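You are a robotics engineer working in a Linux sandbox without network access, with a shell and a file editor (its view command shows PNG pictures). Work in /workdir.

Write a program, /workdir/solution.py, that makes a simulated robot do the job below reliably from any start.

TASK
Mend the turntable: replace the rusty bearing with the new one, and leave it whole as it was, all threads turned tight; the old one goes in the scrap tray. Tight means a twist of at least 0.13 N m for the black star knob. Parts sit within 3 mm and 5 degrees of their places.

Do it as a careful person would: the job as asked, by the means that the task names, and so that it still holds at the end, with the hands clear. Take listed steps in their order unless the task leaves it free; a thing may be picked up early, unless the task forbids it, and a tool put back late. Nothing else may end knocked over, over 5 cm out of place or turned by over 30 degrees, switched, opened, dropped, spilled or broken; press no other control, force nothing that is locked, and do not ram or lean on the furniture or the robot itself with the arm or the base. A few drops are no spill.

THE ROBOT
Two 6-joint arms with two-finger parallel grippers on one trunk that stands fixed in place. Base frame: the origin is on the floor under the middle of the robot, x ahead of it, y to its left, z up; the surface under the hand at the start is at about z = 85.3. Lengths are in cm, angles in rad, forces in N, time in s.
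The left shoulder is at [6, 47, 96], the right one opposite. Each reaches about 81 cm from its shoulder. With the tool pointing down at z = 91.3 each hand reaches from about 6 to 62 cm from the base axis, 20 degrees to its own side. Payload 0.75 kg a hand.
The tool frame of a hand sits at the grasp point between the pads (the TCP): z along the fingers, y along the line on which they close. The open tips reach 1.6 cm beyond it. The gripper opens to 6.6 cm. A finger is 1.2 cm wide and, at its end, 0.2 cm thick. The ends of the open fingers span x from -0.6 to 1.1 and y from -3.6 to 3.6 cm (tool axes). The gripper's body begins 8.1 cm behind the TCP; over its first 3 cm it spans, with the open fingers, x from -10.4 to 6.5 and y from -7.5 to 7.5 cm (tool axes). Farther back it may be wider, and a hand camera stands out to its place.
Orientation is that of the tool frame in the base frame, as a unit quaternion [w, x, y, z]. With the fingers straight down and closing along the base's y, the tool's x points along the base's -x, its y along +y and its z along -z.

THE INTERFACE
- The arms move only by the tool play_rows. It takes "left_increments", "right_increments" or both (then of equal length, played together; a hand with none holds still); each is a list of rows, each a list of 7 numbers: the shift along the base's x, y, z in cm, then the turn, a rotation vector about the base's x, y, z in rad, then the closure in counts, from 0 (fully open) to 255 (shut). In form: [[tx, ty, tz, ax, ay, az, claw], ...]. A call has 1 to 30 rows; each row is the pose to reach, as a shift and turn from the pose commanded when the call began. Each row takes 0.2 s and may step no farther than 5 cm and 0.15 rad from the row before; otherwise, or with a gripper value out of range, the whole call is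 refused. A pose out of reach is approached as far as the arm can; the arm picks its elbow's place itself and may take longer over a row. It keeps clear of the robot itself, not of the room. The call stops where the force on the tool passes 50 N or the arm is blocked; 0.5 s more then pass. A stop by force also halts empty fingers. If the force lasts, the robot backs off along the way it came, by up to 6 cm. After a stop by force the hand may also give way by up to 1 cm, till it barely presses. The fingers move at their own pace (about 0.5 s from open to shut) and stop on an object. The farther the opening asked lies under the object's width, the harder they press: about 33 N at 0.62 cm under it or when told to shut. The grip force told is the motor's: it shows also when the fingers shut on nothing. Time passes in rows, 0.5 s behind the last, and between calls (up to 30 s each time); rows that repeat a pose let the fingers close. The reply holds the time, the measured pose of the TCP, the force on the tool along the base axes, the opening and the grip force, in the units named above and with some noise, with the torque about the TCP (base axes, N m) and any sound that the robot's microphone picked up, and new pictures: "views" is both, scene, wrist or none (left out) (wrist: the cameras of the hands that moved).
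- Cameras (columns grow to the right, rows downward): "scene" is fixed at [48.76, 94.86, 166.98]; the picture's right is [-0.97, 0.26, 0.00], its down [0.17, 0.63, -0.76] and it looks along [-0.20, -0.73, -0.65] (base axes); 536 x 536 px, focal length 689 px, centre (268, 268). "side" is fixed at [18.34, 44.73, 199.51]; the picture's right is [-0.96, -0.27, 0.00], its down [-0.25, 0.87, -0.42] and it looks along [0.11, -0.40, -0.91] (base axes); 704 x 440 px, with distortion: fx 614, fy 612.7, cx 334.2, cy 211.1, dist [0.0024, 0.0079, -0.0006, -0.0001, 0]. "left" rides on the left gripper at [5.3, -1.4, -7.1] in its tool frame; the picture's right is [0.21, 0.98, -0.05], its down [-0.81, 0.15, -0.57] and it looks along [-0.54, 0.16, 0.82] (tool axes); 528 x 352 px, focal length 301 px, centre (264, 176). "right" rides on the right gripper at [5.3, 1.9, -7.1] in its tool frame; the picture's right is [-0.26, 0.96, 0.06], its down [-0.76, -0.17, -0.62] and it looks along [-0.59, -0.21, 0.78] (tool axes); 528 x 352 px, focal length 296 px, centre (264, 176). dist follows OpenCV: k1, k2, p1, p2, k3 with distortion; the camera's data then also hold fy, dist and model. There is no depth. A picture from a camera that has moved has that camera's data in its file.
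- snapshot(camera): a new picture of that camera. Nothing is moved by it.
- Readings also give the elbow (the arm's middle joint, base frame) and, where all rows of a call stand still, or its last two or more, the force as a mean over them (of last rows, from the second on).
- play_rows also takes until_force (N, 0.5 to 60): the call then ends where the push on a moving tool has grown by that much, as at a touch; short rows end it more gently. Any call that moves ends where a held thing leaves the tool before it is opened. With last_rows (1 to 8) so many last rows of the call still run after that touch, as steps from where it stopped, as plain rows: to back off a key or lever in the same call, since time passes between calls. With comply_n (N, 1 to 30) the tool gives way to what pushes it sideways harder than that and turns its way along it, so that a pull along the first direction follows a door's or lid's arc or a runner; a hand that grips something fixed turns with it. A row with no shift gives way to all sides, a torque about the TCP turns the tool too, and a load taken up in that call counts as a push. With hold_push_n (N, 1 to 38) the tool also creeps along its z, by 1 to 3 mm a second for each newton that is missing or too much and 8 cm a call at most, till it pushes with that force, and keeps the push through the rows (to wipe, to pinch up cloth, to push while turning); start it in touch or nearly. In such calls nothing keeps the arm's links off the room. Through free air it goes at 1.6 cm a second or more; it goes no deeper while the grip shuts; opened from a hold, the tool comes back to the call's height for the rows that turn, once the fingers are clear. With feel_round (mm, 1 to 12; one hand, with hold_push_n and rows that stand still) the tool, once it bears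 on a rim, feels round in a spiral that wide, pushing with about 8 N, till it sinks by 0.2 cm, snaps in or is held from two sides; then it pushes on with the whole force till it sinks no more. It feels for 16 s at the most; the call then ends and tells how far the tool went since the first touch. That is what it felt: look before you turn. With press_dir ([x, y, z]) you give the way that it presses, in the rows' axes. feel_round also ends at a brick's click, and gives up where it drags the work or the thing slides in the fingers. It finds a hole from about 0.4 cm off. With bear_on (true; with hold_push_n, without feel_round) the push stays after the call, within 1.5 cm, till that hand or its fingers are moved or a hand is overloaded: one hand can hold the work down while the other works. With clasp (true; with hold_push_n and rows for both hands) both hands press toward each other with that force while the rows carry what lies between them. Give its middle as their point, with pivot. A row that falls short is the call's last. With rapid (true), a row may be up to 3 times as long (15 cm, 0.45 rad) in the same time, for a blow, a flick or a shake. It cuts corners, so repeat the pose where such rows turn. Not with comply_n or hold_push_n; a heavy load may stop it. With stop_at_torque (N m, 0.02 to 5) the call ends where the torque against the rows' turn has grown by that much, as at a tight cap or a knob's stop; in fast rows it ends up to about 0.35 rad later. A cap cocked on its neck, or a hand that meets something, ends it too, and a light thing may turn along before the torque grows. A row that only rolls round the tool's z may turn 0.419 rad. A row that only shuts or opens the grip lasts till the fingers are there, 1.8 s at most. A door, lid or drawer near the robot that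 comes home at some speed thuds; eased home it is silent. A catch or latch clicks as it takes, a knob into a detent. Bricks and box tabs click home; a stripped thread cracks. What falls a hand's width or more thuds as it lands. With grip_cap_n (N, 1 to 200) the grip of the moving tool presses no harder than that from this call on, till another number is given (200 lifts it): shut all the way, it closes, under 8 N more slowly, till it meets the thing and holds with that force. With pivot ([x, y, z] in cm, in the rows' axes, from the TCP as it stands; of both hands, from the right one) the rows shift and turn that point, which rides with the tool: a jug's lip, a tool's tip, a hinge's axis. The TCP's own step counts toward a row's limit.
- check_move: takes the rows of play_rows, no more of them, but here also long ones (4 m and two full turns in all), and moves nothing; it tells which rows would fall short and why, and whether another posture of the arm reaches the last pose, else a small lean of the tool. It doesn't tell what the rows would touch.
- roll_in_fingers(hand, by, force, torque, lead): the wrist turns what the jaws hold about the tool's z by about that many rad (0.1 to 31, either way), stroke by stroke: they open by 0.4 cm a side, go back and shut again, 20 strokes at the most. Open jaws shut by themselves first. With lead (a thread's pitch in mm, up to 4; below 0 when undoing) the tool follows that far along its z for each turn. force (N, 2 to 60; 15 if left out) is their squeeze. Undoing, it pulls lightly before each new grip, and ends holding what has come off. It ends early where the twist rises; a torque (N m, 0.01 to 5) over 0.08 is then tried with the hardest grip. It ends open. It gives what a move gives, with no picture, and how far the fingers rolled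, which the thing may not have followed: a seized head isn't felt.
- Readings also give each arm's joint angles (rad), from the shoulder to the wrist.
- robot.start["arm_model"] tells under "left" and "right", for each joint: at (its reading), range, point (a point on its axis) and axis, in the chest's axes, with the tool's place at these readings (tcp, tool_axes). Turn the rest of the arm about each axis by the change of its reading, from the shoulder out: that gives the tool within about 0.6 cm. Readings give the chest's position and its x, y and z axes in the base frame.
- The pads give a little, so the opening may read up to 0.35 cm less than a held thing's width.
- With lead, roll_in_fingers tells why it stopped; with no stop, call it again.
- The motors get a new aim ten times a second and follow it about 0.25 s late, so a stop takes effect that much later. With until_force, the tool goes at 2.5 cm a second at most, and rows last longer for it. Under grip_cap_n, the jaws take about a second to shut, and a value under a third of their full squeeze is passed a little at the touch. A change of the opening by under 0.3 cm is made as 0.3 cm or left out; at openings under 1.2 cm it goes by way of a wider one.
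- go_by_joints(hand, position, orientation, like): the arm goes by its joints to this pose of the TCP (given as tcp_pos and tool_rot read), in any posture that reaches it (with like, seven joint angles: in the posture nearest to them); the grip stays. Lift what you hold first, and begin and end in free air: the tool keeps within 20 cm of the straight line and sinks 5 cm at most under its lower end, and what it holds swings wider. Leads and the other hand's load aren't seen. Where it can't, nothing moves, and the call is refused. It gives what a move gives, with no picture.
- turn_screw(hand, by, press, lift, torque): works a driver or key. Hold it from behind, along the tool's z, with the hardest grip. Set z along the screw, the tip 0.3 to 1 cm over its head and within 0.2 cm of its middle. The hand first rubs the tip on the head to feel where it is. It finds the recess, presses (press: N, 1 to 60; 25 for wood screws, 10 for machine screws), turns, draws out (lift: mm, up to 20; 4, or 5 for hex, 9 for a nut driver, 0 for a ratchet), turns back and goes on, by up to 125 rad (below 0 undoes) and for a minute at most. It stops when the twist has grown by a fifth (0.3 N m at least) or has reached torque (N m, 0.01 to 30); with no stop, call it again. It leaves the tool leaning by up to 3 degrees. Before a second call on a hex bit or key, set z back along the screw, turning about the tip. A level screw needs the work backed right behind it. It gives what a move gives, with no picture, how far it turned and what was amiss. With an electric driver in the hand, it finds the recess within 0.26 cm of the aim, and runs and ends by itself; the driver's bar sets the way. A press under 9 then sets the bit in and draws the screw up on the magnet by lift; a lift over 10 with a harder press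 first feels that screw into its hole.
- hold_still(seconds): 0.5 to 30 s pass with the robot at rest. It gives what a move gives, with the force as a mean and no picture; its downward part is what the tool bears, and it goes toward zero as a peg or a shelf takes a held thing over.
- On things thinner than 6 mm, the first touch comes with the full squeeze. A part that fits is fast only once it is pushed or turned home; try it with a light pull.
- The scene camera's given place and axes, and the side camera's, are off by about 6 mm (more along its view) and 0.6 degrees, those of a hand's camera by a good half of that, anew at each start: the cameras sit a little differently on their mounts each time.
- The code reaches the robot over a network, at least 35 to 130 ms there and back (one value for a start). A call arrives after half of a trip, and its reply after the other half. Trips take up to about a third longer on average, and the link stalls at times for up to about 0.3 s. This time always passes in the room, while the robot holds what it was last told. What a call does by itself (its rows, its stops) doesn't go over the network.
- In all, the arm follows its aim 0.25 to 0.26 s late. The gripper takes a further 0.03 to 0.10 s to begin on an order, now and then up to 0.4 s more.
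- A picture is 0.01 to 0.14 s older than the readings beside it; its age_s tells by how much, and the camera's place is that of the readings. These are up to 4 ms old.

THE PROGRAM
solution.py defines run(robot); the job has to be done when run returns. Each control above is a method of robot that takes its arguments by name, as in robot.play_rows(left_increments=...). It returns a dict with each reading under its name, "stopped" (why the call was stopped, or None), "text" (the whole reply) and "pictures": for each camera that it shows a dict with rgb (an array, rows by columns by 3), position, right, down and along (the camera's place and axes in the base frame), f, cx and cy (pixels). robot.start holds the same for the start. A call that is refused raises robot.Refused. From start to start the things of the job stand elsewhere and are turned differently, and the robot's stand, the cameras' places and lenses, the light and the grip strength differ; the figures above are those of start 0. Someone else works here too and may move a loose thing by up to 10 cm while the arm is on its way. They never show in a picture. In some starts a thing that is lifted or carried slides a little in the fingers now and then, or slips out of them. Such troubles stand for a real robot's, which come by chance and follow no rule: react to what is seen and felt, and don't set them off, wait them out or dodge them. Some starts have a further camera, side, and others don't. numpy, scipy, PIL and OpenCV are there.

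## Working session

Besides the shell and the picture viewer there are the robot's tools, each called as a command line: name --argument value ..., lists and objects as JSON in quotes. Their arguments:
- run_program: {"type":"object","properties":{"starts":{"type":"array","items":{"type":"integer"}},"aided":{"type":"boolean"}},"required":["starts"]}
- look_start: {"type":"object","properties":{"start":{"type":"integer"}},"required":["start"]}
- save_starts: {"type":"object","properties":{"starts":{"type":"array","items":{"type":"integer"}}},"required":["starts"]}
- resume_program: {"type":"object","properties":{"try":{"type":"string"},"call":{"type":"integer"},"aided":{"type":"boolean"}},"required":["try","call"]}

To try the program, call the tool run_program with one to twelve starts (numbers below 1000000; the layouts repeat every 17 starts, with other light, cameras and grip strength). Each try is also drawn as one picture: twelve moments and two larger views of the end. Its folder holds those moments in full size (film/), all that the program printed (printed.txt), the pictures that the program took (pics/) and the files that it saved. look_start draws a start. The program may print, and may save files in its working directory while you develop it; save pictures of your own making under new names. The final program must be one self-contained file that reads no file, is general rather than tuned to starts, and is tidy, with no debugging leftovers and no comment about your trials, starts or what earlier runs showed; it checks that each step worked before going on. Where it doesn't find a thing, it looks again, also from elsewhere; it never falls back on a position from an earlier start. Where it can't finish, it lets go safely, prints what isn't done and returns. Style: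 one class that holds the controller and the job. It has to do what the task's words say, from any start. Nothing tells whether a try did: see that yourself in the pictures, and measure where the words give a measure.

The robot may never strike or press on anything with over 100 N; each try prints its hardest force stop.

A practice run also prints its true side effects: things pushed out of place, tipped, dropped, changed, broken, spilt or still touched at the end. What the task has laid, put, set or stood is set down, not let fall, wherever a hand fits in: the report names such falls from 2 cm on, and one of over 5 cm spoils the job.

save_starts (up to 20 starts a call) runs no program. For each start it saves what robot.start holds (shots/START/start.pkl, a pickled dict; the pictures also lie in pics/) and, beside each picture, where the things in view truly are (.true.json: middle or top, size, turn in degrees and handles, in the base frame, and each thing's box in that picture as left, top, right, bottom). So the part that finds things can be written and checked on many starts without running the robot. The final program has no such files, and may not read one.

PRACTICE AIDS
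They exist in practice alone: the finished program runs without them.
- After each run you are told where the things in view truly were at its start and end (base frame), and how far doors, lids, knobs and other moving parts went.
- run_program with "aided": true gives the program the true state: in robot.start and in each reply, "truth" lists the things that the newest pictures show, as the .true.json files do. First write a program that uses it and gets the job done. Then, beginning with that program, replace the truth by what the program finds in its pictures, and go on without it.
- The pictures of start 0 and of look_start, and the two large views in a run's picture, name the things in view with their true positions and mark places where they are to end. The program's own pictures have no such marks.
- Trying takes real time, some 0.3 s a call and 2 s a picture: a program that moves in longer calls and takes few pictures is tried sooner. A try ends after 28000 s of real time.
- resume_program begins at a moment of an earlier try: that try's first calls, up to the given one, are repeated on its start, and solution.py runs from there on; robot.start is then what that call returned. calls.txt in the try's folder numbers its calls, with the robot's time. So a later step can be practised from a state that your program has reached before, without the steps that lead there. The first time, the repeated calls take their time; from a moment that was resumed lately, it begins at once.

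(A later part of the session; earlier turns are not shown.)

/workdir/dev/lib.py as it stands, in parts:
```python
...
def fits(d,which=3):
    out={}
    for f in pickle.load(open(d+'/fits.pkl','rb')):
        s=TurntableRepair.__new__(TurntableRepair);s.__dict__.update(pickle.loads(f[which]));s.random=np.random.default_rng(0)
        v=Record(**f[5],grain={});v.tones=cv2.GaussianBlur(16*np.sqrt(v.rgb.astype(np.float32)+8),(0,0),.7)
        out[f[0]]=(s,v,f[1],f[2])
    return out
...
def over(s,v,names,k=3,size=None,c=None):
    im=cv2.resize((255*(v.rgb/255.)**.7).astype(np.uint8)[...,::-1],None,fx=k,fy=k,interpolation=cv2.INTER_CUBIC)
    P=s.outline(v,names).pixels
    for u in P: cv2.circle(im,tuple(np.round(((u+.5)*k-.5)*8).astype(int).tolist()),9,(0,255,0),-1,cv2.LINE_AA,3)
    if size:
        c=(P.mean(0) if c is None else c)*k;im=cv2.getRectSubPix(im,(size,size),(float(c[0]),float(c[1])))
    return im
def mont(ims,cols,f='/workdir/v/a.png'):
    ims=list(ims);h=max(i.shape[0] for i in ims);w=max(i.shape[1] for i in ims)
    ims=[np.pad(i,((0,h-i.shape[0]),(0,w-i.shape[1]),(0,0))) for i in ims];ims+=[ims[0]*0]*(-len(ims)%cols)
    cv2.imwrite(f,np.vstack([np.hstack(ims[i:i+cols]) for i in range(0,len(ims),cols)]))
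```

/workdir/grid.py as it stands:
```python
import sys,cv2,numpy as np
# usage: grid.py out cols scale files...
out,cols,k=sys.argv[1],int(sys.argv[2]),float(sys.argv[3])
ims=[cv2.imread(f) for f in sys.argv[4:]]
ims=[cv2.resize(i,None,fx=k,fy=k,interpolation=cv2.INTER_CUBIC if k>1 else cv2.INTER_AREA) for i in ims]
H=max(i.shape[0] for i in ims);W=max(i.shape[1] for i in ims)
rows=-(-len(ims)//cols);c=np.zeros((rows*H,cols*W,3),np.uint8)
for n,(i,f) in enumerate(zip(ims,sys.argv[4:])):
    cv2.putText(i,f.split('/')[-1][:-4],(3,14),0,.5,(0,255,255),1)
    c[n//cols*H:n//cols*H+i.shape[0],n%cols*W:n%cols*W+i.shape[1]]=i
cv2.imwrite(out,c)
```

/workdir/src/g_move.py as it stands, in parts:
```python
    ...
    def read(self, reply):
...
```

resume_program --try "015_start0" --call 308 --aided true

```text
start 0: the program ran to its end; ended at 1059 s after 269 calls; force stops 0; side effects: tt knob is still touched; picture: runs/016_start0/film.png
truly, at the start (base frame, cm): turntable base middle [45.3, 7.0, 92.3], turned -89.0 degrees; new bearing middle [42.5, 28.9, 86.1], turned -52.0 degrees; aluminium turntable disc middle [45.3, 7.0, 92.9], turned -89.0 degrees; centring cone middle [45.3, 7.0, 95.4], turned -89.0 degrees; brass collar middle [45.3, 7.0, 97.3], turned -89.0 degrees; black star knob middle [45.3, 7.0, 99.7], turned 1.0 degrees; scrap top [41.7, -21.0, 85.6], turned -91.0 degrees; scrap tray middle [41.7, -21.0, 86.6], turned -91.0 degrees
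truly, at the end (base frame, cm): turntable base middle [44.2, 8.1, 92.3], turned -93.0 degrees; new bearing middle [44.1, 8.1, 89.2], turned -60.0 degrees; aluminium turntable disc middle [44.2, 8.2, 92.9], turned -90.0 degrees; centring cone middle [44.2, 8.2, 95.4], turned -89.0 degrees; brass collar middle [44.1, 8.2, 97.3], turned -88.0 degrees; black star knob middle [44.2, 8.1, 99.6], turned 25.0 degrees; rusty bearing middle [37.4, -5.9, 86.1], turned -103.0 degrees; scrap top [41.7, -21.0, 85.6], turned -91.0 degrees; scrap tray middle [41.7, -21.0, 86.6], turned -91.0 degrees; pen cap middle [71.9, 17.2, 89.6], turned 88.0 degrees; second bench drawer middle [46.0, -17.6, 71.3], slid to 0.0 (shut 0.0, open 36.0); fineliner pen middle [77.1, 17.8, 89.4], turned 87.0 degrees; first bench drawer middle [44.9, 31.8, 71.3], slid to 0.0 (shut 0.0, open 36.0); part-used welding rod middle [77.3, 28.3, 85.5], turned -166.0 degrees; rusty pry bar middle [71.9, 49.0, 89.8], turned -69.0 degrees; pine drawing board middle [83.7, 3.1, 86.9], turned -89.0 degrees
truly, parts that move: first bench drawer slides from 0 (shut) to 360 (open) mm: 0 at the start, 0 to 0 on the way, 0 at the end; second bench drawer slides from 0 (shut) to 360 (open) mm: 0 at the start, 0 to 0 on the way, 0 at the end; blue leg of the angle gauge turns from 0 (shut) to 180 (open) degrees: 0 at the start, 0 to 0 on the way, 0 at the end
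```

```bash
cd /workdir; cat runs/016_start0/printed.txt | tail -5; cut -c1-170 runs/016_start0/dbg.txt | grep -v "^ fit" | head -110
```

```text
T316 new be z 3.07 load 1.6 1 [0.02 0.03 0.49] [-6. -1.] 88.5 1 [44.2  8.1 85.3] -93.0
T317 new be z 3.07 load -0.8 1 [0.04 0.03 0.49] [-10.  -0.] 88.5 1 [44.2  8.1 85.3] -93.0
T318 new be z 2.94 load -3.1 3 [0.06 0.   0.35] [-11.  -4.] 88.4 0 [44.2  8.1 85.3] -93.0
T319 new be z 2.88 load -4.8 3 [0.06 0.02 0.35] [-4. -6.] 88.4 0 [44.2  8.1 85.3] -93.0
T322 new be z 2.00 load -6.5 3 [ 0.07 -0.05  0.3 ] [ -7. -11.] 88.4 0 [44.2  8.1 85.3] -93.0
T323 new be z 1.90 load -8.0 3 [ 0.07 -0.06  0.31] [-1. -7.] 88.4 0 [44.2  8.1 85.3] -93.0
T326 new be z 1.80 load -9.4 3 [0.08 0.   0.44] [-3. -2.] 88.4 0 [44.2  8.1 85.3] -93.0
T327 new be z 1.81 load -11.5 3 [ 0.07 -0.02  0.43] [-0. -2.] 88.4 0 [44.2  8.1 85.3] -93.0
T330 new be z 2.93 load -13.6 3 [ 0.14 -0.03  0.44] [-0. -3.] 88.4 0 [44.2  8.1 85.3] -93.0
== CK 335 seated t 645.3
T352 copper z 12.50 load 2.3 1 [-0.03 -0.08  0.  ] [ 4. -4.] 98.4 0 [44.2  8.1 85.3] -93.0
T353 copper z 12.11 load 2.3 1 [-0.   -0.04  0.22] [ 3. -3.] 98.0 0 [44.2  8.1 85.3] -93.0
T354 copper z 10.98 load 1.2 1 [ 0.06 -0.02  0.07] [4. 2.] 96.8 0 [44.2  8.1 85.3] -93.0
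T355 copper z 9.24 load 0.9 1 [ 0.06 -0.01  0.06] [ 5. -3.] 95.0 0 [44.2  8.1 85.3] -93.0
T356 copper z 7.33 load 0.6 1 [ 0.04 -0.04 -0.12] [ 8. -1.] 93.0 0 [44.2  8.1 85.3] -93.0
T357 copper z 5.59 load 1.2 1 [ 0.04 -0.06  0.07] [ 7. -1.] 91.2 0 [44.2  8.1 85.3] -93.0
T358 copper z 4.49 load 0.8 1 [ 0.11 -0.07  0.3 ] [2. 1.] 90.1 0 [44.2  8.1 85.3] -93.0
T359 copper z 4.48 load -0.6 3 [ 0.13 -0.02  0.41] [2. 1.] 90.1 0 [44.2  8.1 85.3] -93.0
== CK 364 seated copper ring t 688.2
T380 disc z 12.43 load 4.1 1 [ 0.08 -0.06 -0.07] [ 1. -1.] 98.2 0 [44.2  8.1 85.3] -93.0
T381 disc z 12.15 load 4.1 1 [ 0.06 -0.03  0.33] [-1.  3.] 97.9 0 [44.2  8.1 85.3] -93.0
T382 disc z 11.50 load 2.5 1 [-0.03  0.01  0.05] [-3. -2.] 97.2 0 [44.2  8.1 85.3] -93.0
T383 disc z 9.71 load 2.3 1 [-0.03 -0.05 -0.41] [11.  1.] 95.3 1 [44.2  8.1 85.3] -93.0
T384 disc z 7.88 load 4.1 1 [ 0.01 -0.03 -0.03] [2. 2.] 93.5 0 [44.2  8.1 85.3] -93.0
T385 disc z 6.09 load 4.1 1 [ 0.02 -0.04  0.01] [ 1. -3.] 91.5 1 [44.2  8.1 85.3] -93.0
T386 disc z 5.99 load 4.0 1 [ 0.04 -0.05  0.41] [1. 4.] 91.5 0 [44.2  8.1 85.3] -93.0
T387 disc z 5.98 load 2.1 1 [ 0.05 -0.04  0.41] [-1.  4.] 91.5 0 [44.2  8.1 85.3] -93.0
== CK 392 seated disc t 726.3
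T415 cone z 12.60 load 2.4 1 [-0.01 -0.14  0.1 ] [-2. -1.] 98.5 0 [44.2  8.1 85.3] -93.0
T416 cone z 11.76 load 2.4 1 [ 0.03 -0.03 -0.25] [6. 2.] 97.6 0 [44.2  8.1 85.3] -93.0
T417 cone z 10.52 load 2.4 1 [ 0.02 -0.03 -0.04] [6. 1.] 96.3 0 [44.2  8.1 85.3] -93.0
T418 cone z 8.59 load 2.4 1 [-0.   -0.01 -0.14] [ 4. -3.] 94.3 0 [44.2  8.1 85.3] -93.0
T419 cone z 8.56 load 2.4 1 [ 0.04 -0.01  0.39] [-5.  1.] 94.3 0 [44.2  8.1 85.3] -93.0
== CK 424 seated cone t 768.3
T439 collar z 12.51 load 0.6 1 [-0.01  0.    0.01] [-2. -3.] 98.4 0 [44.2  8.1 85.3] -93.0
T440 collar z 11.88 load 0.6 1 [-0.03 -0.02 -0.02] [-1.  1.] 97.8 0 [44.2  8.1 85.3] -93.0
T441 collar z 10.76 load 0.6 1 [ 0.01 -0.03  0.08] [-3.  2.] 96.6 0 [44.2  8.1 85.3] -93.0
T442 collar z 10.76 load 0.2 1 [ 0.08 -0.03  0.41] [-8. -1.] 96.6 0 [44.2  8.1 85.3] -93.0
== CK 447 seated collar t 796.9
== CK 464 knob over t 822.4
T465 knob z 13.01 load 0.2 1 [-0.02  0.01  0.22] [-6.  0.] 98.9 0 [44.2  8.1 85.3] -93.0 tw -0.07 Mz 0.09 lag -0.002 w 3.53 -165.0
T466 knob z 12.96 load -2.0 1 [ 0.01  0.05 -0.  ] [ 1. -6.] 98.8 0 [44.2  8.1 85.3] -93.0 tw 0.06 Mz 0.13 lag -0.001 w 3.53 75.0
T467 knob z 12.96 load -2.0 1 [-0.01 -0.   -0.5 ] [  9. -10.] 98.8 0 [44.2  8.1 85.3] -93.0 tw -0.14 Mz 0.09 lag 0.016 w 3.53 74.0
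T468 knob z 12.95 load -2.0 1 [ 0.    0.01 -0.01] [  7. -11.] 98.8 0 [44.2  8.1 85.3] -93.0 tw -0.04 Mz -0.05 lag 0.014 w 3.53 74.0
T474 knob z 12.89 load 0.2 1 [ 0.03 -0.09 -0.06] [-6.  0.] 98.8 0 [44.2  8.1 85.3] -93.0 tw -0.03 Mz 0.06 lag 0.002 w 3.53 -45.0
T480 knob z 12.81 load 0.2 1 [ 0.05 -0.07 -0.04] [-1.  2.] 98.7 0 [44.2  8.1 85.3] -93.0 tw 0.06 Mz 0.14 lag 0.006 w 3.53 -166.0
T484 knob z 12.70 load 0.2 1 [ 0.04 -0.07 -0.07] [-2. -2.] 98.7 0 [44.2  8.1 85.3] -93.0 tw -0.06 Mz 0.08 lag 0.011 w 3.53 74.0
T489 knob z 12.75 load 0.2 1 [ 0.08 -0.07 -0.07] [-8. -0.] 98.7 0 [44.2  8.1 85.3] -93.0 tw -0.03 Mz 0.09 lag 0.003 w 3.51 -46.0
T493 knob z 12.63 load 0.2 1 [ 0.07 -0.04 -0.08] [-2. -6.] 98.6 0 [44.2  8.1 85.3] -93.0 tw -0.05 Mz 0.08 lag 0.004 w 3.53 -166.0
T497 knob z 12.53 load 0.2 1 [ 0.05 -0.03 -0.06] [-5. -7.] 98.6 0 [44.2  8.1 85.3] -93.0 tw -0.04 Mz 0.10 lag 0.010 w 3.51 74.0
T502 knob z 12.65 load 0.2 1 [ 0.06 -0.04 -0.05] [-3. -2.] 98.5 0 [44.2  8.1 85.3] -93.0 tw 0.03 Mz 0.12 lag -0.000 w 3.53 -45.0
T506 knob z 12.53 load 0.2 1 [ 0.06 -0.03 -0.08] [-2. -1.] 98.5 0 [44.2  8.1 85.3] -93.0 tw -0.10 Mz 0.06 lag 0.013 w 3.53 -166.0
T510 knob z 12.42 load 0.2 1 [ 0.06 -0.03 -0.08] [-5.  4.] 98.4 0 [44.2  8.1 85.3] -93.0 tw -0.01 Mz 0.09 lag -0.003 w 3.53 74.0
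T515 knob z 12.53 load 0.2 1 [ 0.12 -0.06 -0.06] [-3. -2.] 98.4 0 [44.2  8.1 85.3] -93.0 tw -0.02 Mz 0.09 lag 0.003 w 3.51 -46.0
T519 knob z 12.43 load 0.2 1 [ 0.12 -0.05 -0.06] [-7. -2.] 98.4 0 [44.2  8.1 85.3] -93.0 tw -0.05 Mz 0.07 lag 0.000 w 3.53 -166.0
== CK 524 near t 973.9
T525 knob z 12.42 load 0.2 1 [ 0.01 -0.01 -0.  ] [-1. -3.] 98.3 0 [44.2  8.1 85.3] -93.0 tw -0.02 Mz 0.10 lag -0.004 w 3.51 180.0
T526 knob z 12.42 load 0.2 1 [0.07 0.   0.  ] [-2. -3.] 98.3 0 [44.2  8.1 85.3] -93.0 tw 0.05 Mz 0.13 lag -0.005 w 3.51 165.0
T527 knob z 12.41 load 0.2 1 [ 0.09 -0.   -0.  ] [-3. -1.] 98.3 0 [44.2  8.1 85.3] -93.0 tw -0.07 Mz 0.05 lag 0.006 w 3.51 149.0
T528 knob z 12.40 load 0.2 1 [ 0.1   0.   -0.01] [-3. -3.] 98.3 0 [44.2  8.1 85.3] -93.0 tw 0.00 Mz 0.05 lag -0.003 w 3.51 135.0
T529 knob z 12.38 load 0.2 1 [ 0.11 -0.03 -0.02] [-5. -2.] 98.3 0 [44.2  8.1 85.3] -93.0 tw -0.04 Mz 0.03 lag -0.001 w 3.51 119.0
T530 knob z 12.36 load 0.2 1 [ 0.11 -0.04 -0.01] [-4. -2.] 98.3 0 [44.2  8.1 85.3] -93.0 tw -0.03 Mz 0.05 lag -0.003 w 3.51 105.0
T531 knob z 12.32 load 0.2 1 [ 0.12 -0.06 -0.04] [-5. -0.] 98.3 0 [44.2  8.1 85.3] -93.0 tw -0.04 Mz 0.07 lag -0.003 w 3.51 90.0
T532 knob z 12.32 load 0.2 1 [ 0.13 -0.08  0.  ] [-6.  1.] 98.3 0 [44.2  8.1 85.3] -93.0 tw 0.01 Mz 0.12 lag -0.002 w 3.51 74.0
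== CK 539 near t 997.5
T540 knob z 12.49 load 0.2 1 [ 0.03 -0.01 -0.  ] [ 1. -1.] 98.3 0 [44.2  8.1 85.3] -93.0 tw 0.00 Mz 0.08 lag 0.002 w 3.53 60.0
T541 knob z 12.50 load 0.2 1 [ 0.05 -0.    0.01] [-2. -3.] 98.3 0 [44.2  8.1 85.3] -93.0 tw -0.08 Mz 0.08 lag 0.005 w 3.53 45.0
T542 knob z 12.47 load 0.2 1 [ 0.07 -0.01 -0.02] [-3. -2.] 98.3 0 [44.2  8.1 85.3] -93.0 tw -0.04 Mz 0.01 lag 0.000 w 3.53 30.0
T543 knob z 12.47 load 0.2 1 [ 0.08 -0.01 -0.  ] [-1. -3.] 98.3 0 [44.2  8.1 85.3] -93.0 tw 0.03 Mz 0.06 lag 0.003 w 3.53 15.0
T544 knob z 12.44 load 0.2 1 [ 0.07 -0.02 -0.02] [-3. -3.] 98.3 0 [44.2  8.1 85.3] -93.0 tw 0.01 Mz 0.07 lag 0.004 w 3.53 0.0
T545 knob z 12.43 load 0.2 1 [ 0.09 -0.05 -0.  ] [-8. -1.] 98.3 0 [44.2  8.1 85.3] -93.0 tw -0.01 Mz 0.08 lag 0.005 w 3.53 -15.0
T546 knob z 12.41 load 0.2 1 [ 0.09 -0.07 -0.02] [-7. -0.] 98.3 0 [44.2  8.1 85.3] -93.0 tw -0.11 Mz 0.06 lag 0.007 w 3.53 -30.0
T547 knob z 12.39 load 0.2 1 [ 0.08 -0.08 -0.02] [-6. -1.] 98.3 0 [44.2  8.1 85.3] -93.0 tw -0.09 Mz 0.07 lag 0.005 w 3.53 -45.0
== CK 550 near t 1015.4
T551 knob z 12.36 load 0.2 1 [ 0.03  0.01 -0.02] [ 0. -3.] 98.3 0 [44.2  8.1 85.3] -93.0 tw 0.09 Mz 0.15 lag -0.007 w 3.53 -60.0
T552 knob z 12.36 load 0.2 1 [ 0.05 -0.    0.  ] [-4. -3.] 98.3 0 [44.2  8.1 85.3] -93.0 tw 0.01 Mz 0.08 lag -0.004 w 3.53 -75.0
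T553 knob z 12.36 load 0.2 1 [0.08 0.03 0.01] [-4. -5.] 98.3 0 [44.2  8.1 85.3] -93.0 tw 0.04 Mz 0.06 lag -0.008 w 3.53 -90.0
T554 knob z 12.35 load 0.2 1 [ 0.09  0.   -0.  ] [-6. -2.] 98.2 0 [44.2  8.1 85.3] -93.0 tw -0.08 Mz 0.03 lag 0.006 w 3.53 -106.0
T555 knob z 12.34 load 0.2 1 [ 0.1  -0.02 -0.01] [-7. -2.] 98.2 0 [44.2  8.1 85.3] -93.0 tw -0.06 Mz 0.05 lag 0.005 w 3.53 -121.0
T556 knob z 12.32 load 0.2 1 [ 0.11 -0.05 -0.02] [-8. -1.] 98.2 0 [44.2  8.1 85.3] -93.0 tw -0.02 Mz 0.08 lag 0.007 w 3.53 -136.0
T557 knob z 12.29 load 0.2 1 [ 0.11 -0.08 -0.02] [-7.  1.] 98.2 0 [44.2  8.1 85.3] -93.0 tw -0.06 Mz 0.07 lag 0.001 w 3.53 -150.0
T558 knob z 12.27 load 0.2 1 [ 0.11 -0.09 -0.01] [-9.  3.] 98.2 0 [44.2  8.1 85.3] -93.0 tw 0.01 Mz 0.09 lag -0.001 w 3.53 -165.0
== CK 561 near t 1033.8
T562 knob z 12.28 load 0.2 1 [0.01 0.03 0.01] [-0. -3.] 98.2 0 [44.2  8.1 85.3] -93.0 tw 0.04 Mz 0.11 lag -0.009 w 3.51 180.0
T563 knob z 12.28 load 0.2 1 [0.04 0.04 0.  ] [ 2. -2.] 98.2 0 [44.2  8.1 85.3] -93.0 tw 0.02 Mz 0.08 lag -0.009 w 3.51 165.0
T564 knob z 12.27 load 0.2 1 [ 0.06  0.03 -0.01] [-5. -1.] 98.2 0 [44.2  8.1 85.3] -93.0 tw -0.11 Mz 0.04 lag 0.006 w 3.51 149.0
T565 knob z 12.26 load 0.2 1 [ 0.09  0.   -0.  ] [-5. -2.] 98.2 0 [44.2  8.1 85.3] -93.0 tw 0.03 Mz 0.03 lag -0.001 w 3.51 134.0
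T566 knob z 12.26 load 0.2 1 [0.11 0.02 0.01] [-4. -1.] 98.2 0 [44.2  8.1 85.3] -93.0 tw -0.00 Mz 0.06 lag 0.002 w 3.51 119.0
T567 knob z 12.22 load 0.2 1 [ 0.11 -0.03 -0.03] [-10.   1.] 98.2 0 [44.2  8.1 85.3] -93.0 tw 0.02 Mz 0.08 lag -0.005 w 3.51 104.0
T568 knob z 12.20 load 0.2 1 [ 0.11 -0.06 -0.02] [-10.   1.] 98.2 0 [44.2  8.1 85.3] -93.0 tw 0.00 Mz 0.11 lag 0.002 w 3.51 89.0
T569 knob z 12.17 load 0.2 1 [ 0.1  -0.11 -0.02] [-8.  3.] 98.2 0 [44.2  8.1 85.3] -93.0 tw -0.03 Mz 0.09 lag 0.000 w 3.51 74.0
== CK 573 near t 1052.6
T574 knob z 12.35 load 0.2 1 [ 0.06  0.03 -0.02] [ 0. -2.] 98.2 0 [44.2  8.1 85.3] -93.0 tw -0.00 Mz 0.08 lag -0.008 w 3.53 60.0
T575 knob z 12.37 load 0.2 1 [0.08 0.03 0.02] [-4. -4.] 98.2 0 [44.2  8.1 85.3] -93.0 tw 0.04 Mz 0.12 lag -0.013 w 3.53 46.0
T576 knob z 12.34 load 0.2 1 [ 0.1   0.02 -0.02] [-5. -2.] 98.2 0 [44.2  8.1 85.3] -93.0 tw 0.09 Mz 0.20 lag -0.012 w 3.53 30.0
T577 knob z 12.33 load 0.2 1 [ 0.1  -0.02 -0.  ] [-10.  41.] 98.2 0 [44.2  8.1 85.3] -93.0 tw 1.06 Mz 1.23 lag -0.094 w 3.62 25.0
```

```bash
cd /workdir && cut -c1-130 runs/016_start0/dbg.txt | grep "^ fit" | awk '{print}' | sed -n '1,18p'; grep "^ fit" runs/016_start0/dbg.txt | awk '{for(i=5;i<=8;i++) if($i ~ /^(0(\.[0-9]+)?|1\.0|None)$/){ if($i=="None"||$i<0.7) print $2,$4,$5,$6,$i; break}}' | tr '\n' ';'; python3 grid.py v/a.png 3 0.55 runs/016_start0/o/{120,121,123,125,127,131}.jpg
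```

```text
 fit 116 @309 left base+new be 0.752 [44.36  7.57 88.5 ] d [ 0.01 -0.02 -0.05] tilt 0.0 T [44.1  8.1 88.5] 0 age 0
 fit 117 @310 right base+new be 0.926 [44.36  7.58 88.51] d [0.   0.01 0.01] tilt 0.0 T [44.1  8.1 88.5] 0 age 0
 fit 118 @312 left base+new be 0.796 [44.3   7.58 88.51] d [-0.06  0.    0.  ] tilt 0.0 T [44.1  8.1 88.5] 0 age 0
 fit 119 @313 right base+new be 0.899 [44.34  7.59 88.52] d [0.04 0.01 0.  ] tilt 0.0 T [44.1  8.1 88.5] 0 age 0
 fit 120 @320 left base 0.777 [44.3   7.57 85.28] d [-0.05 -0.01  0.01] tilt 0.0 T [44.2  8.1 85.3] 0 age 0
 fit 121 @320 left new be 0 [44.44  7.55 88.27] d [0. 0. 0.] tilt 0.5 T [44.2  8.1 88.4] 0 age 0
 fit 122 @321 right base 0.947 [44.34  7.57 85.28] d [0.04 0.   0.  ] tilt 0.0 T [44.2  8.1 85.3] 0 age 0
 fit 123 @321 right new be 0.641 [44.31  7.6  87.49] d [-0.15  0.04 -0.79] tilt 3.8 T [44.2  8.1 88.4] 0 age 0
 fit 124 @324 left base 0.745 [44.3   7.56 85.29] d [-0.04 -0.01  0.01] tilt 0.0 T [44.2  8.1 85.3] 0 age 0
 fit 125 @324 left new be 0.457 [44.34  7.58 87.15] d [-0.02  0.07 -0.1 ] tilt 1.9 T [44.2  8.1 88.4] 0 age 0
 fit 126 @325 right base 0.934 [44.34  7.57 85.3 ] d [0.03 0.01 0.  ] tilt 0.0 T [44.2  8.1 85.3] 0 age 0
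 fit 127 @325 right new be 0 [44.36  7.6  87.16] d [0. 0. 0.] tilt 1.9 T [44.2  8.1 88.4] 0 age 0
 fit 128 @328 left base 0.667 [44.32  7.57 85.3 ] d [-0.02  0.01  0.  ] tilt 0.0 T [44.2  8.1 85.3] 0 age 0
 fit 129 @328 left new be 0.809 [44.49  7.44 88.32] d [ 0.11 -0.09  1.16] tilt 0.8 T [44.1  8.1 88.4] 0 age 0
 fit 130 @329 right base 0.971 [44.33  7.58 85.3 ] d [0.01 0.   0.  ] tilt 0.0 T [44.2  8.1 85.3] 0 age 0
 fit 131 @329 right new be 0.638 [44.45  7.48 88.34] d [-0.05  0.03  0.01] tilt 0.7 T [44.1  8.1 88.4] 0 age 0
 fit 132 @334 left base+new be 0.768 [44.42  7.52 88.34] d [ 0.09 -0.05 -0.01] tilt 0.0 T [44.1  8.1 88.4] 0 age 0
 fit 133 @335 right base+new be 0.897 [44.36  7.57 88.36] d [-0.06  0.05  0.02] tilt 0.0 T [44.1  8.1 88.4] 0 age 0
121 left new be 0;123 right new be 0.641;125 left new be 0.457;127 right new be 0;128 left base 0.667 0.667;131 right new be 0.638;148 left stack None None;152 left stack None None;155 right disc 0 0;
```

View /workdir/v/a.png

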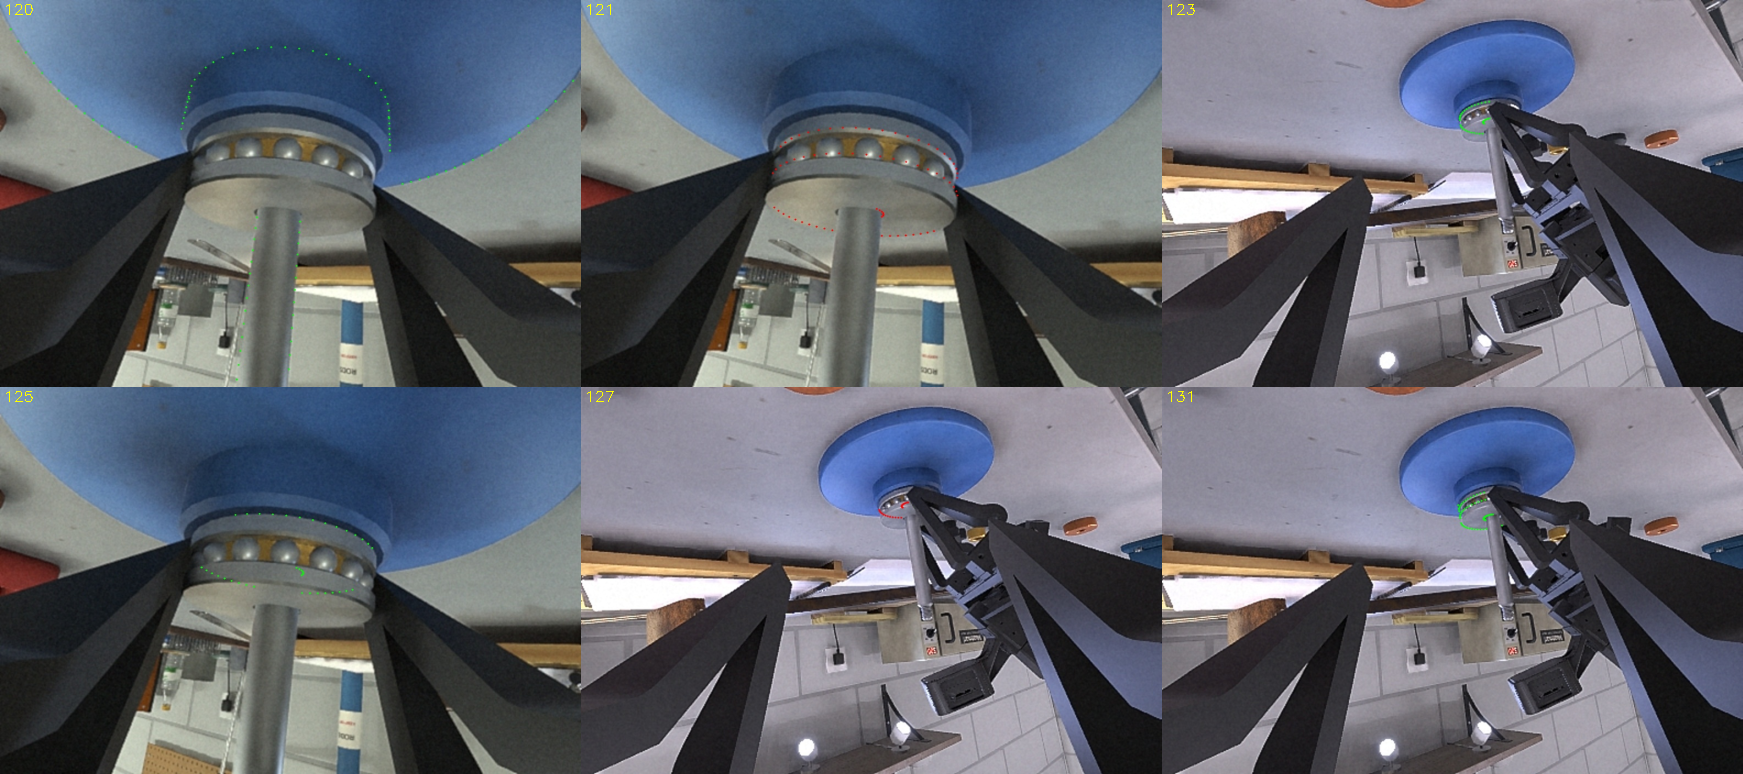

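```bash
cd /workdir && python3 - <<'E'
exec(open('dev/lib.py').read())
F=fits('runs/015_start0',4);F.update(fits('runs/016_start0',4))
mont([over(F[i][0],F[i][1],[F[i][2][-1]],k,600) for i,k in ((82,4),(83,3),(85,3),(81,3),(87,6),(132,3))],3)
E
```

```text
(no output)
```

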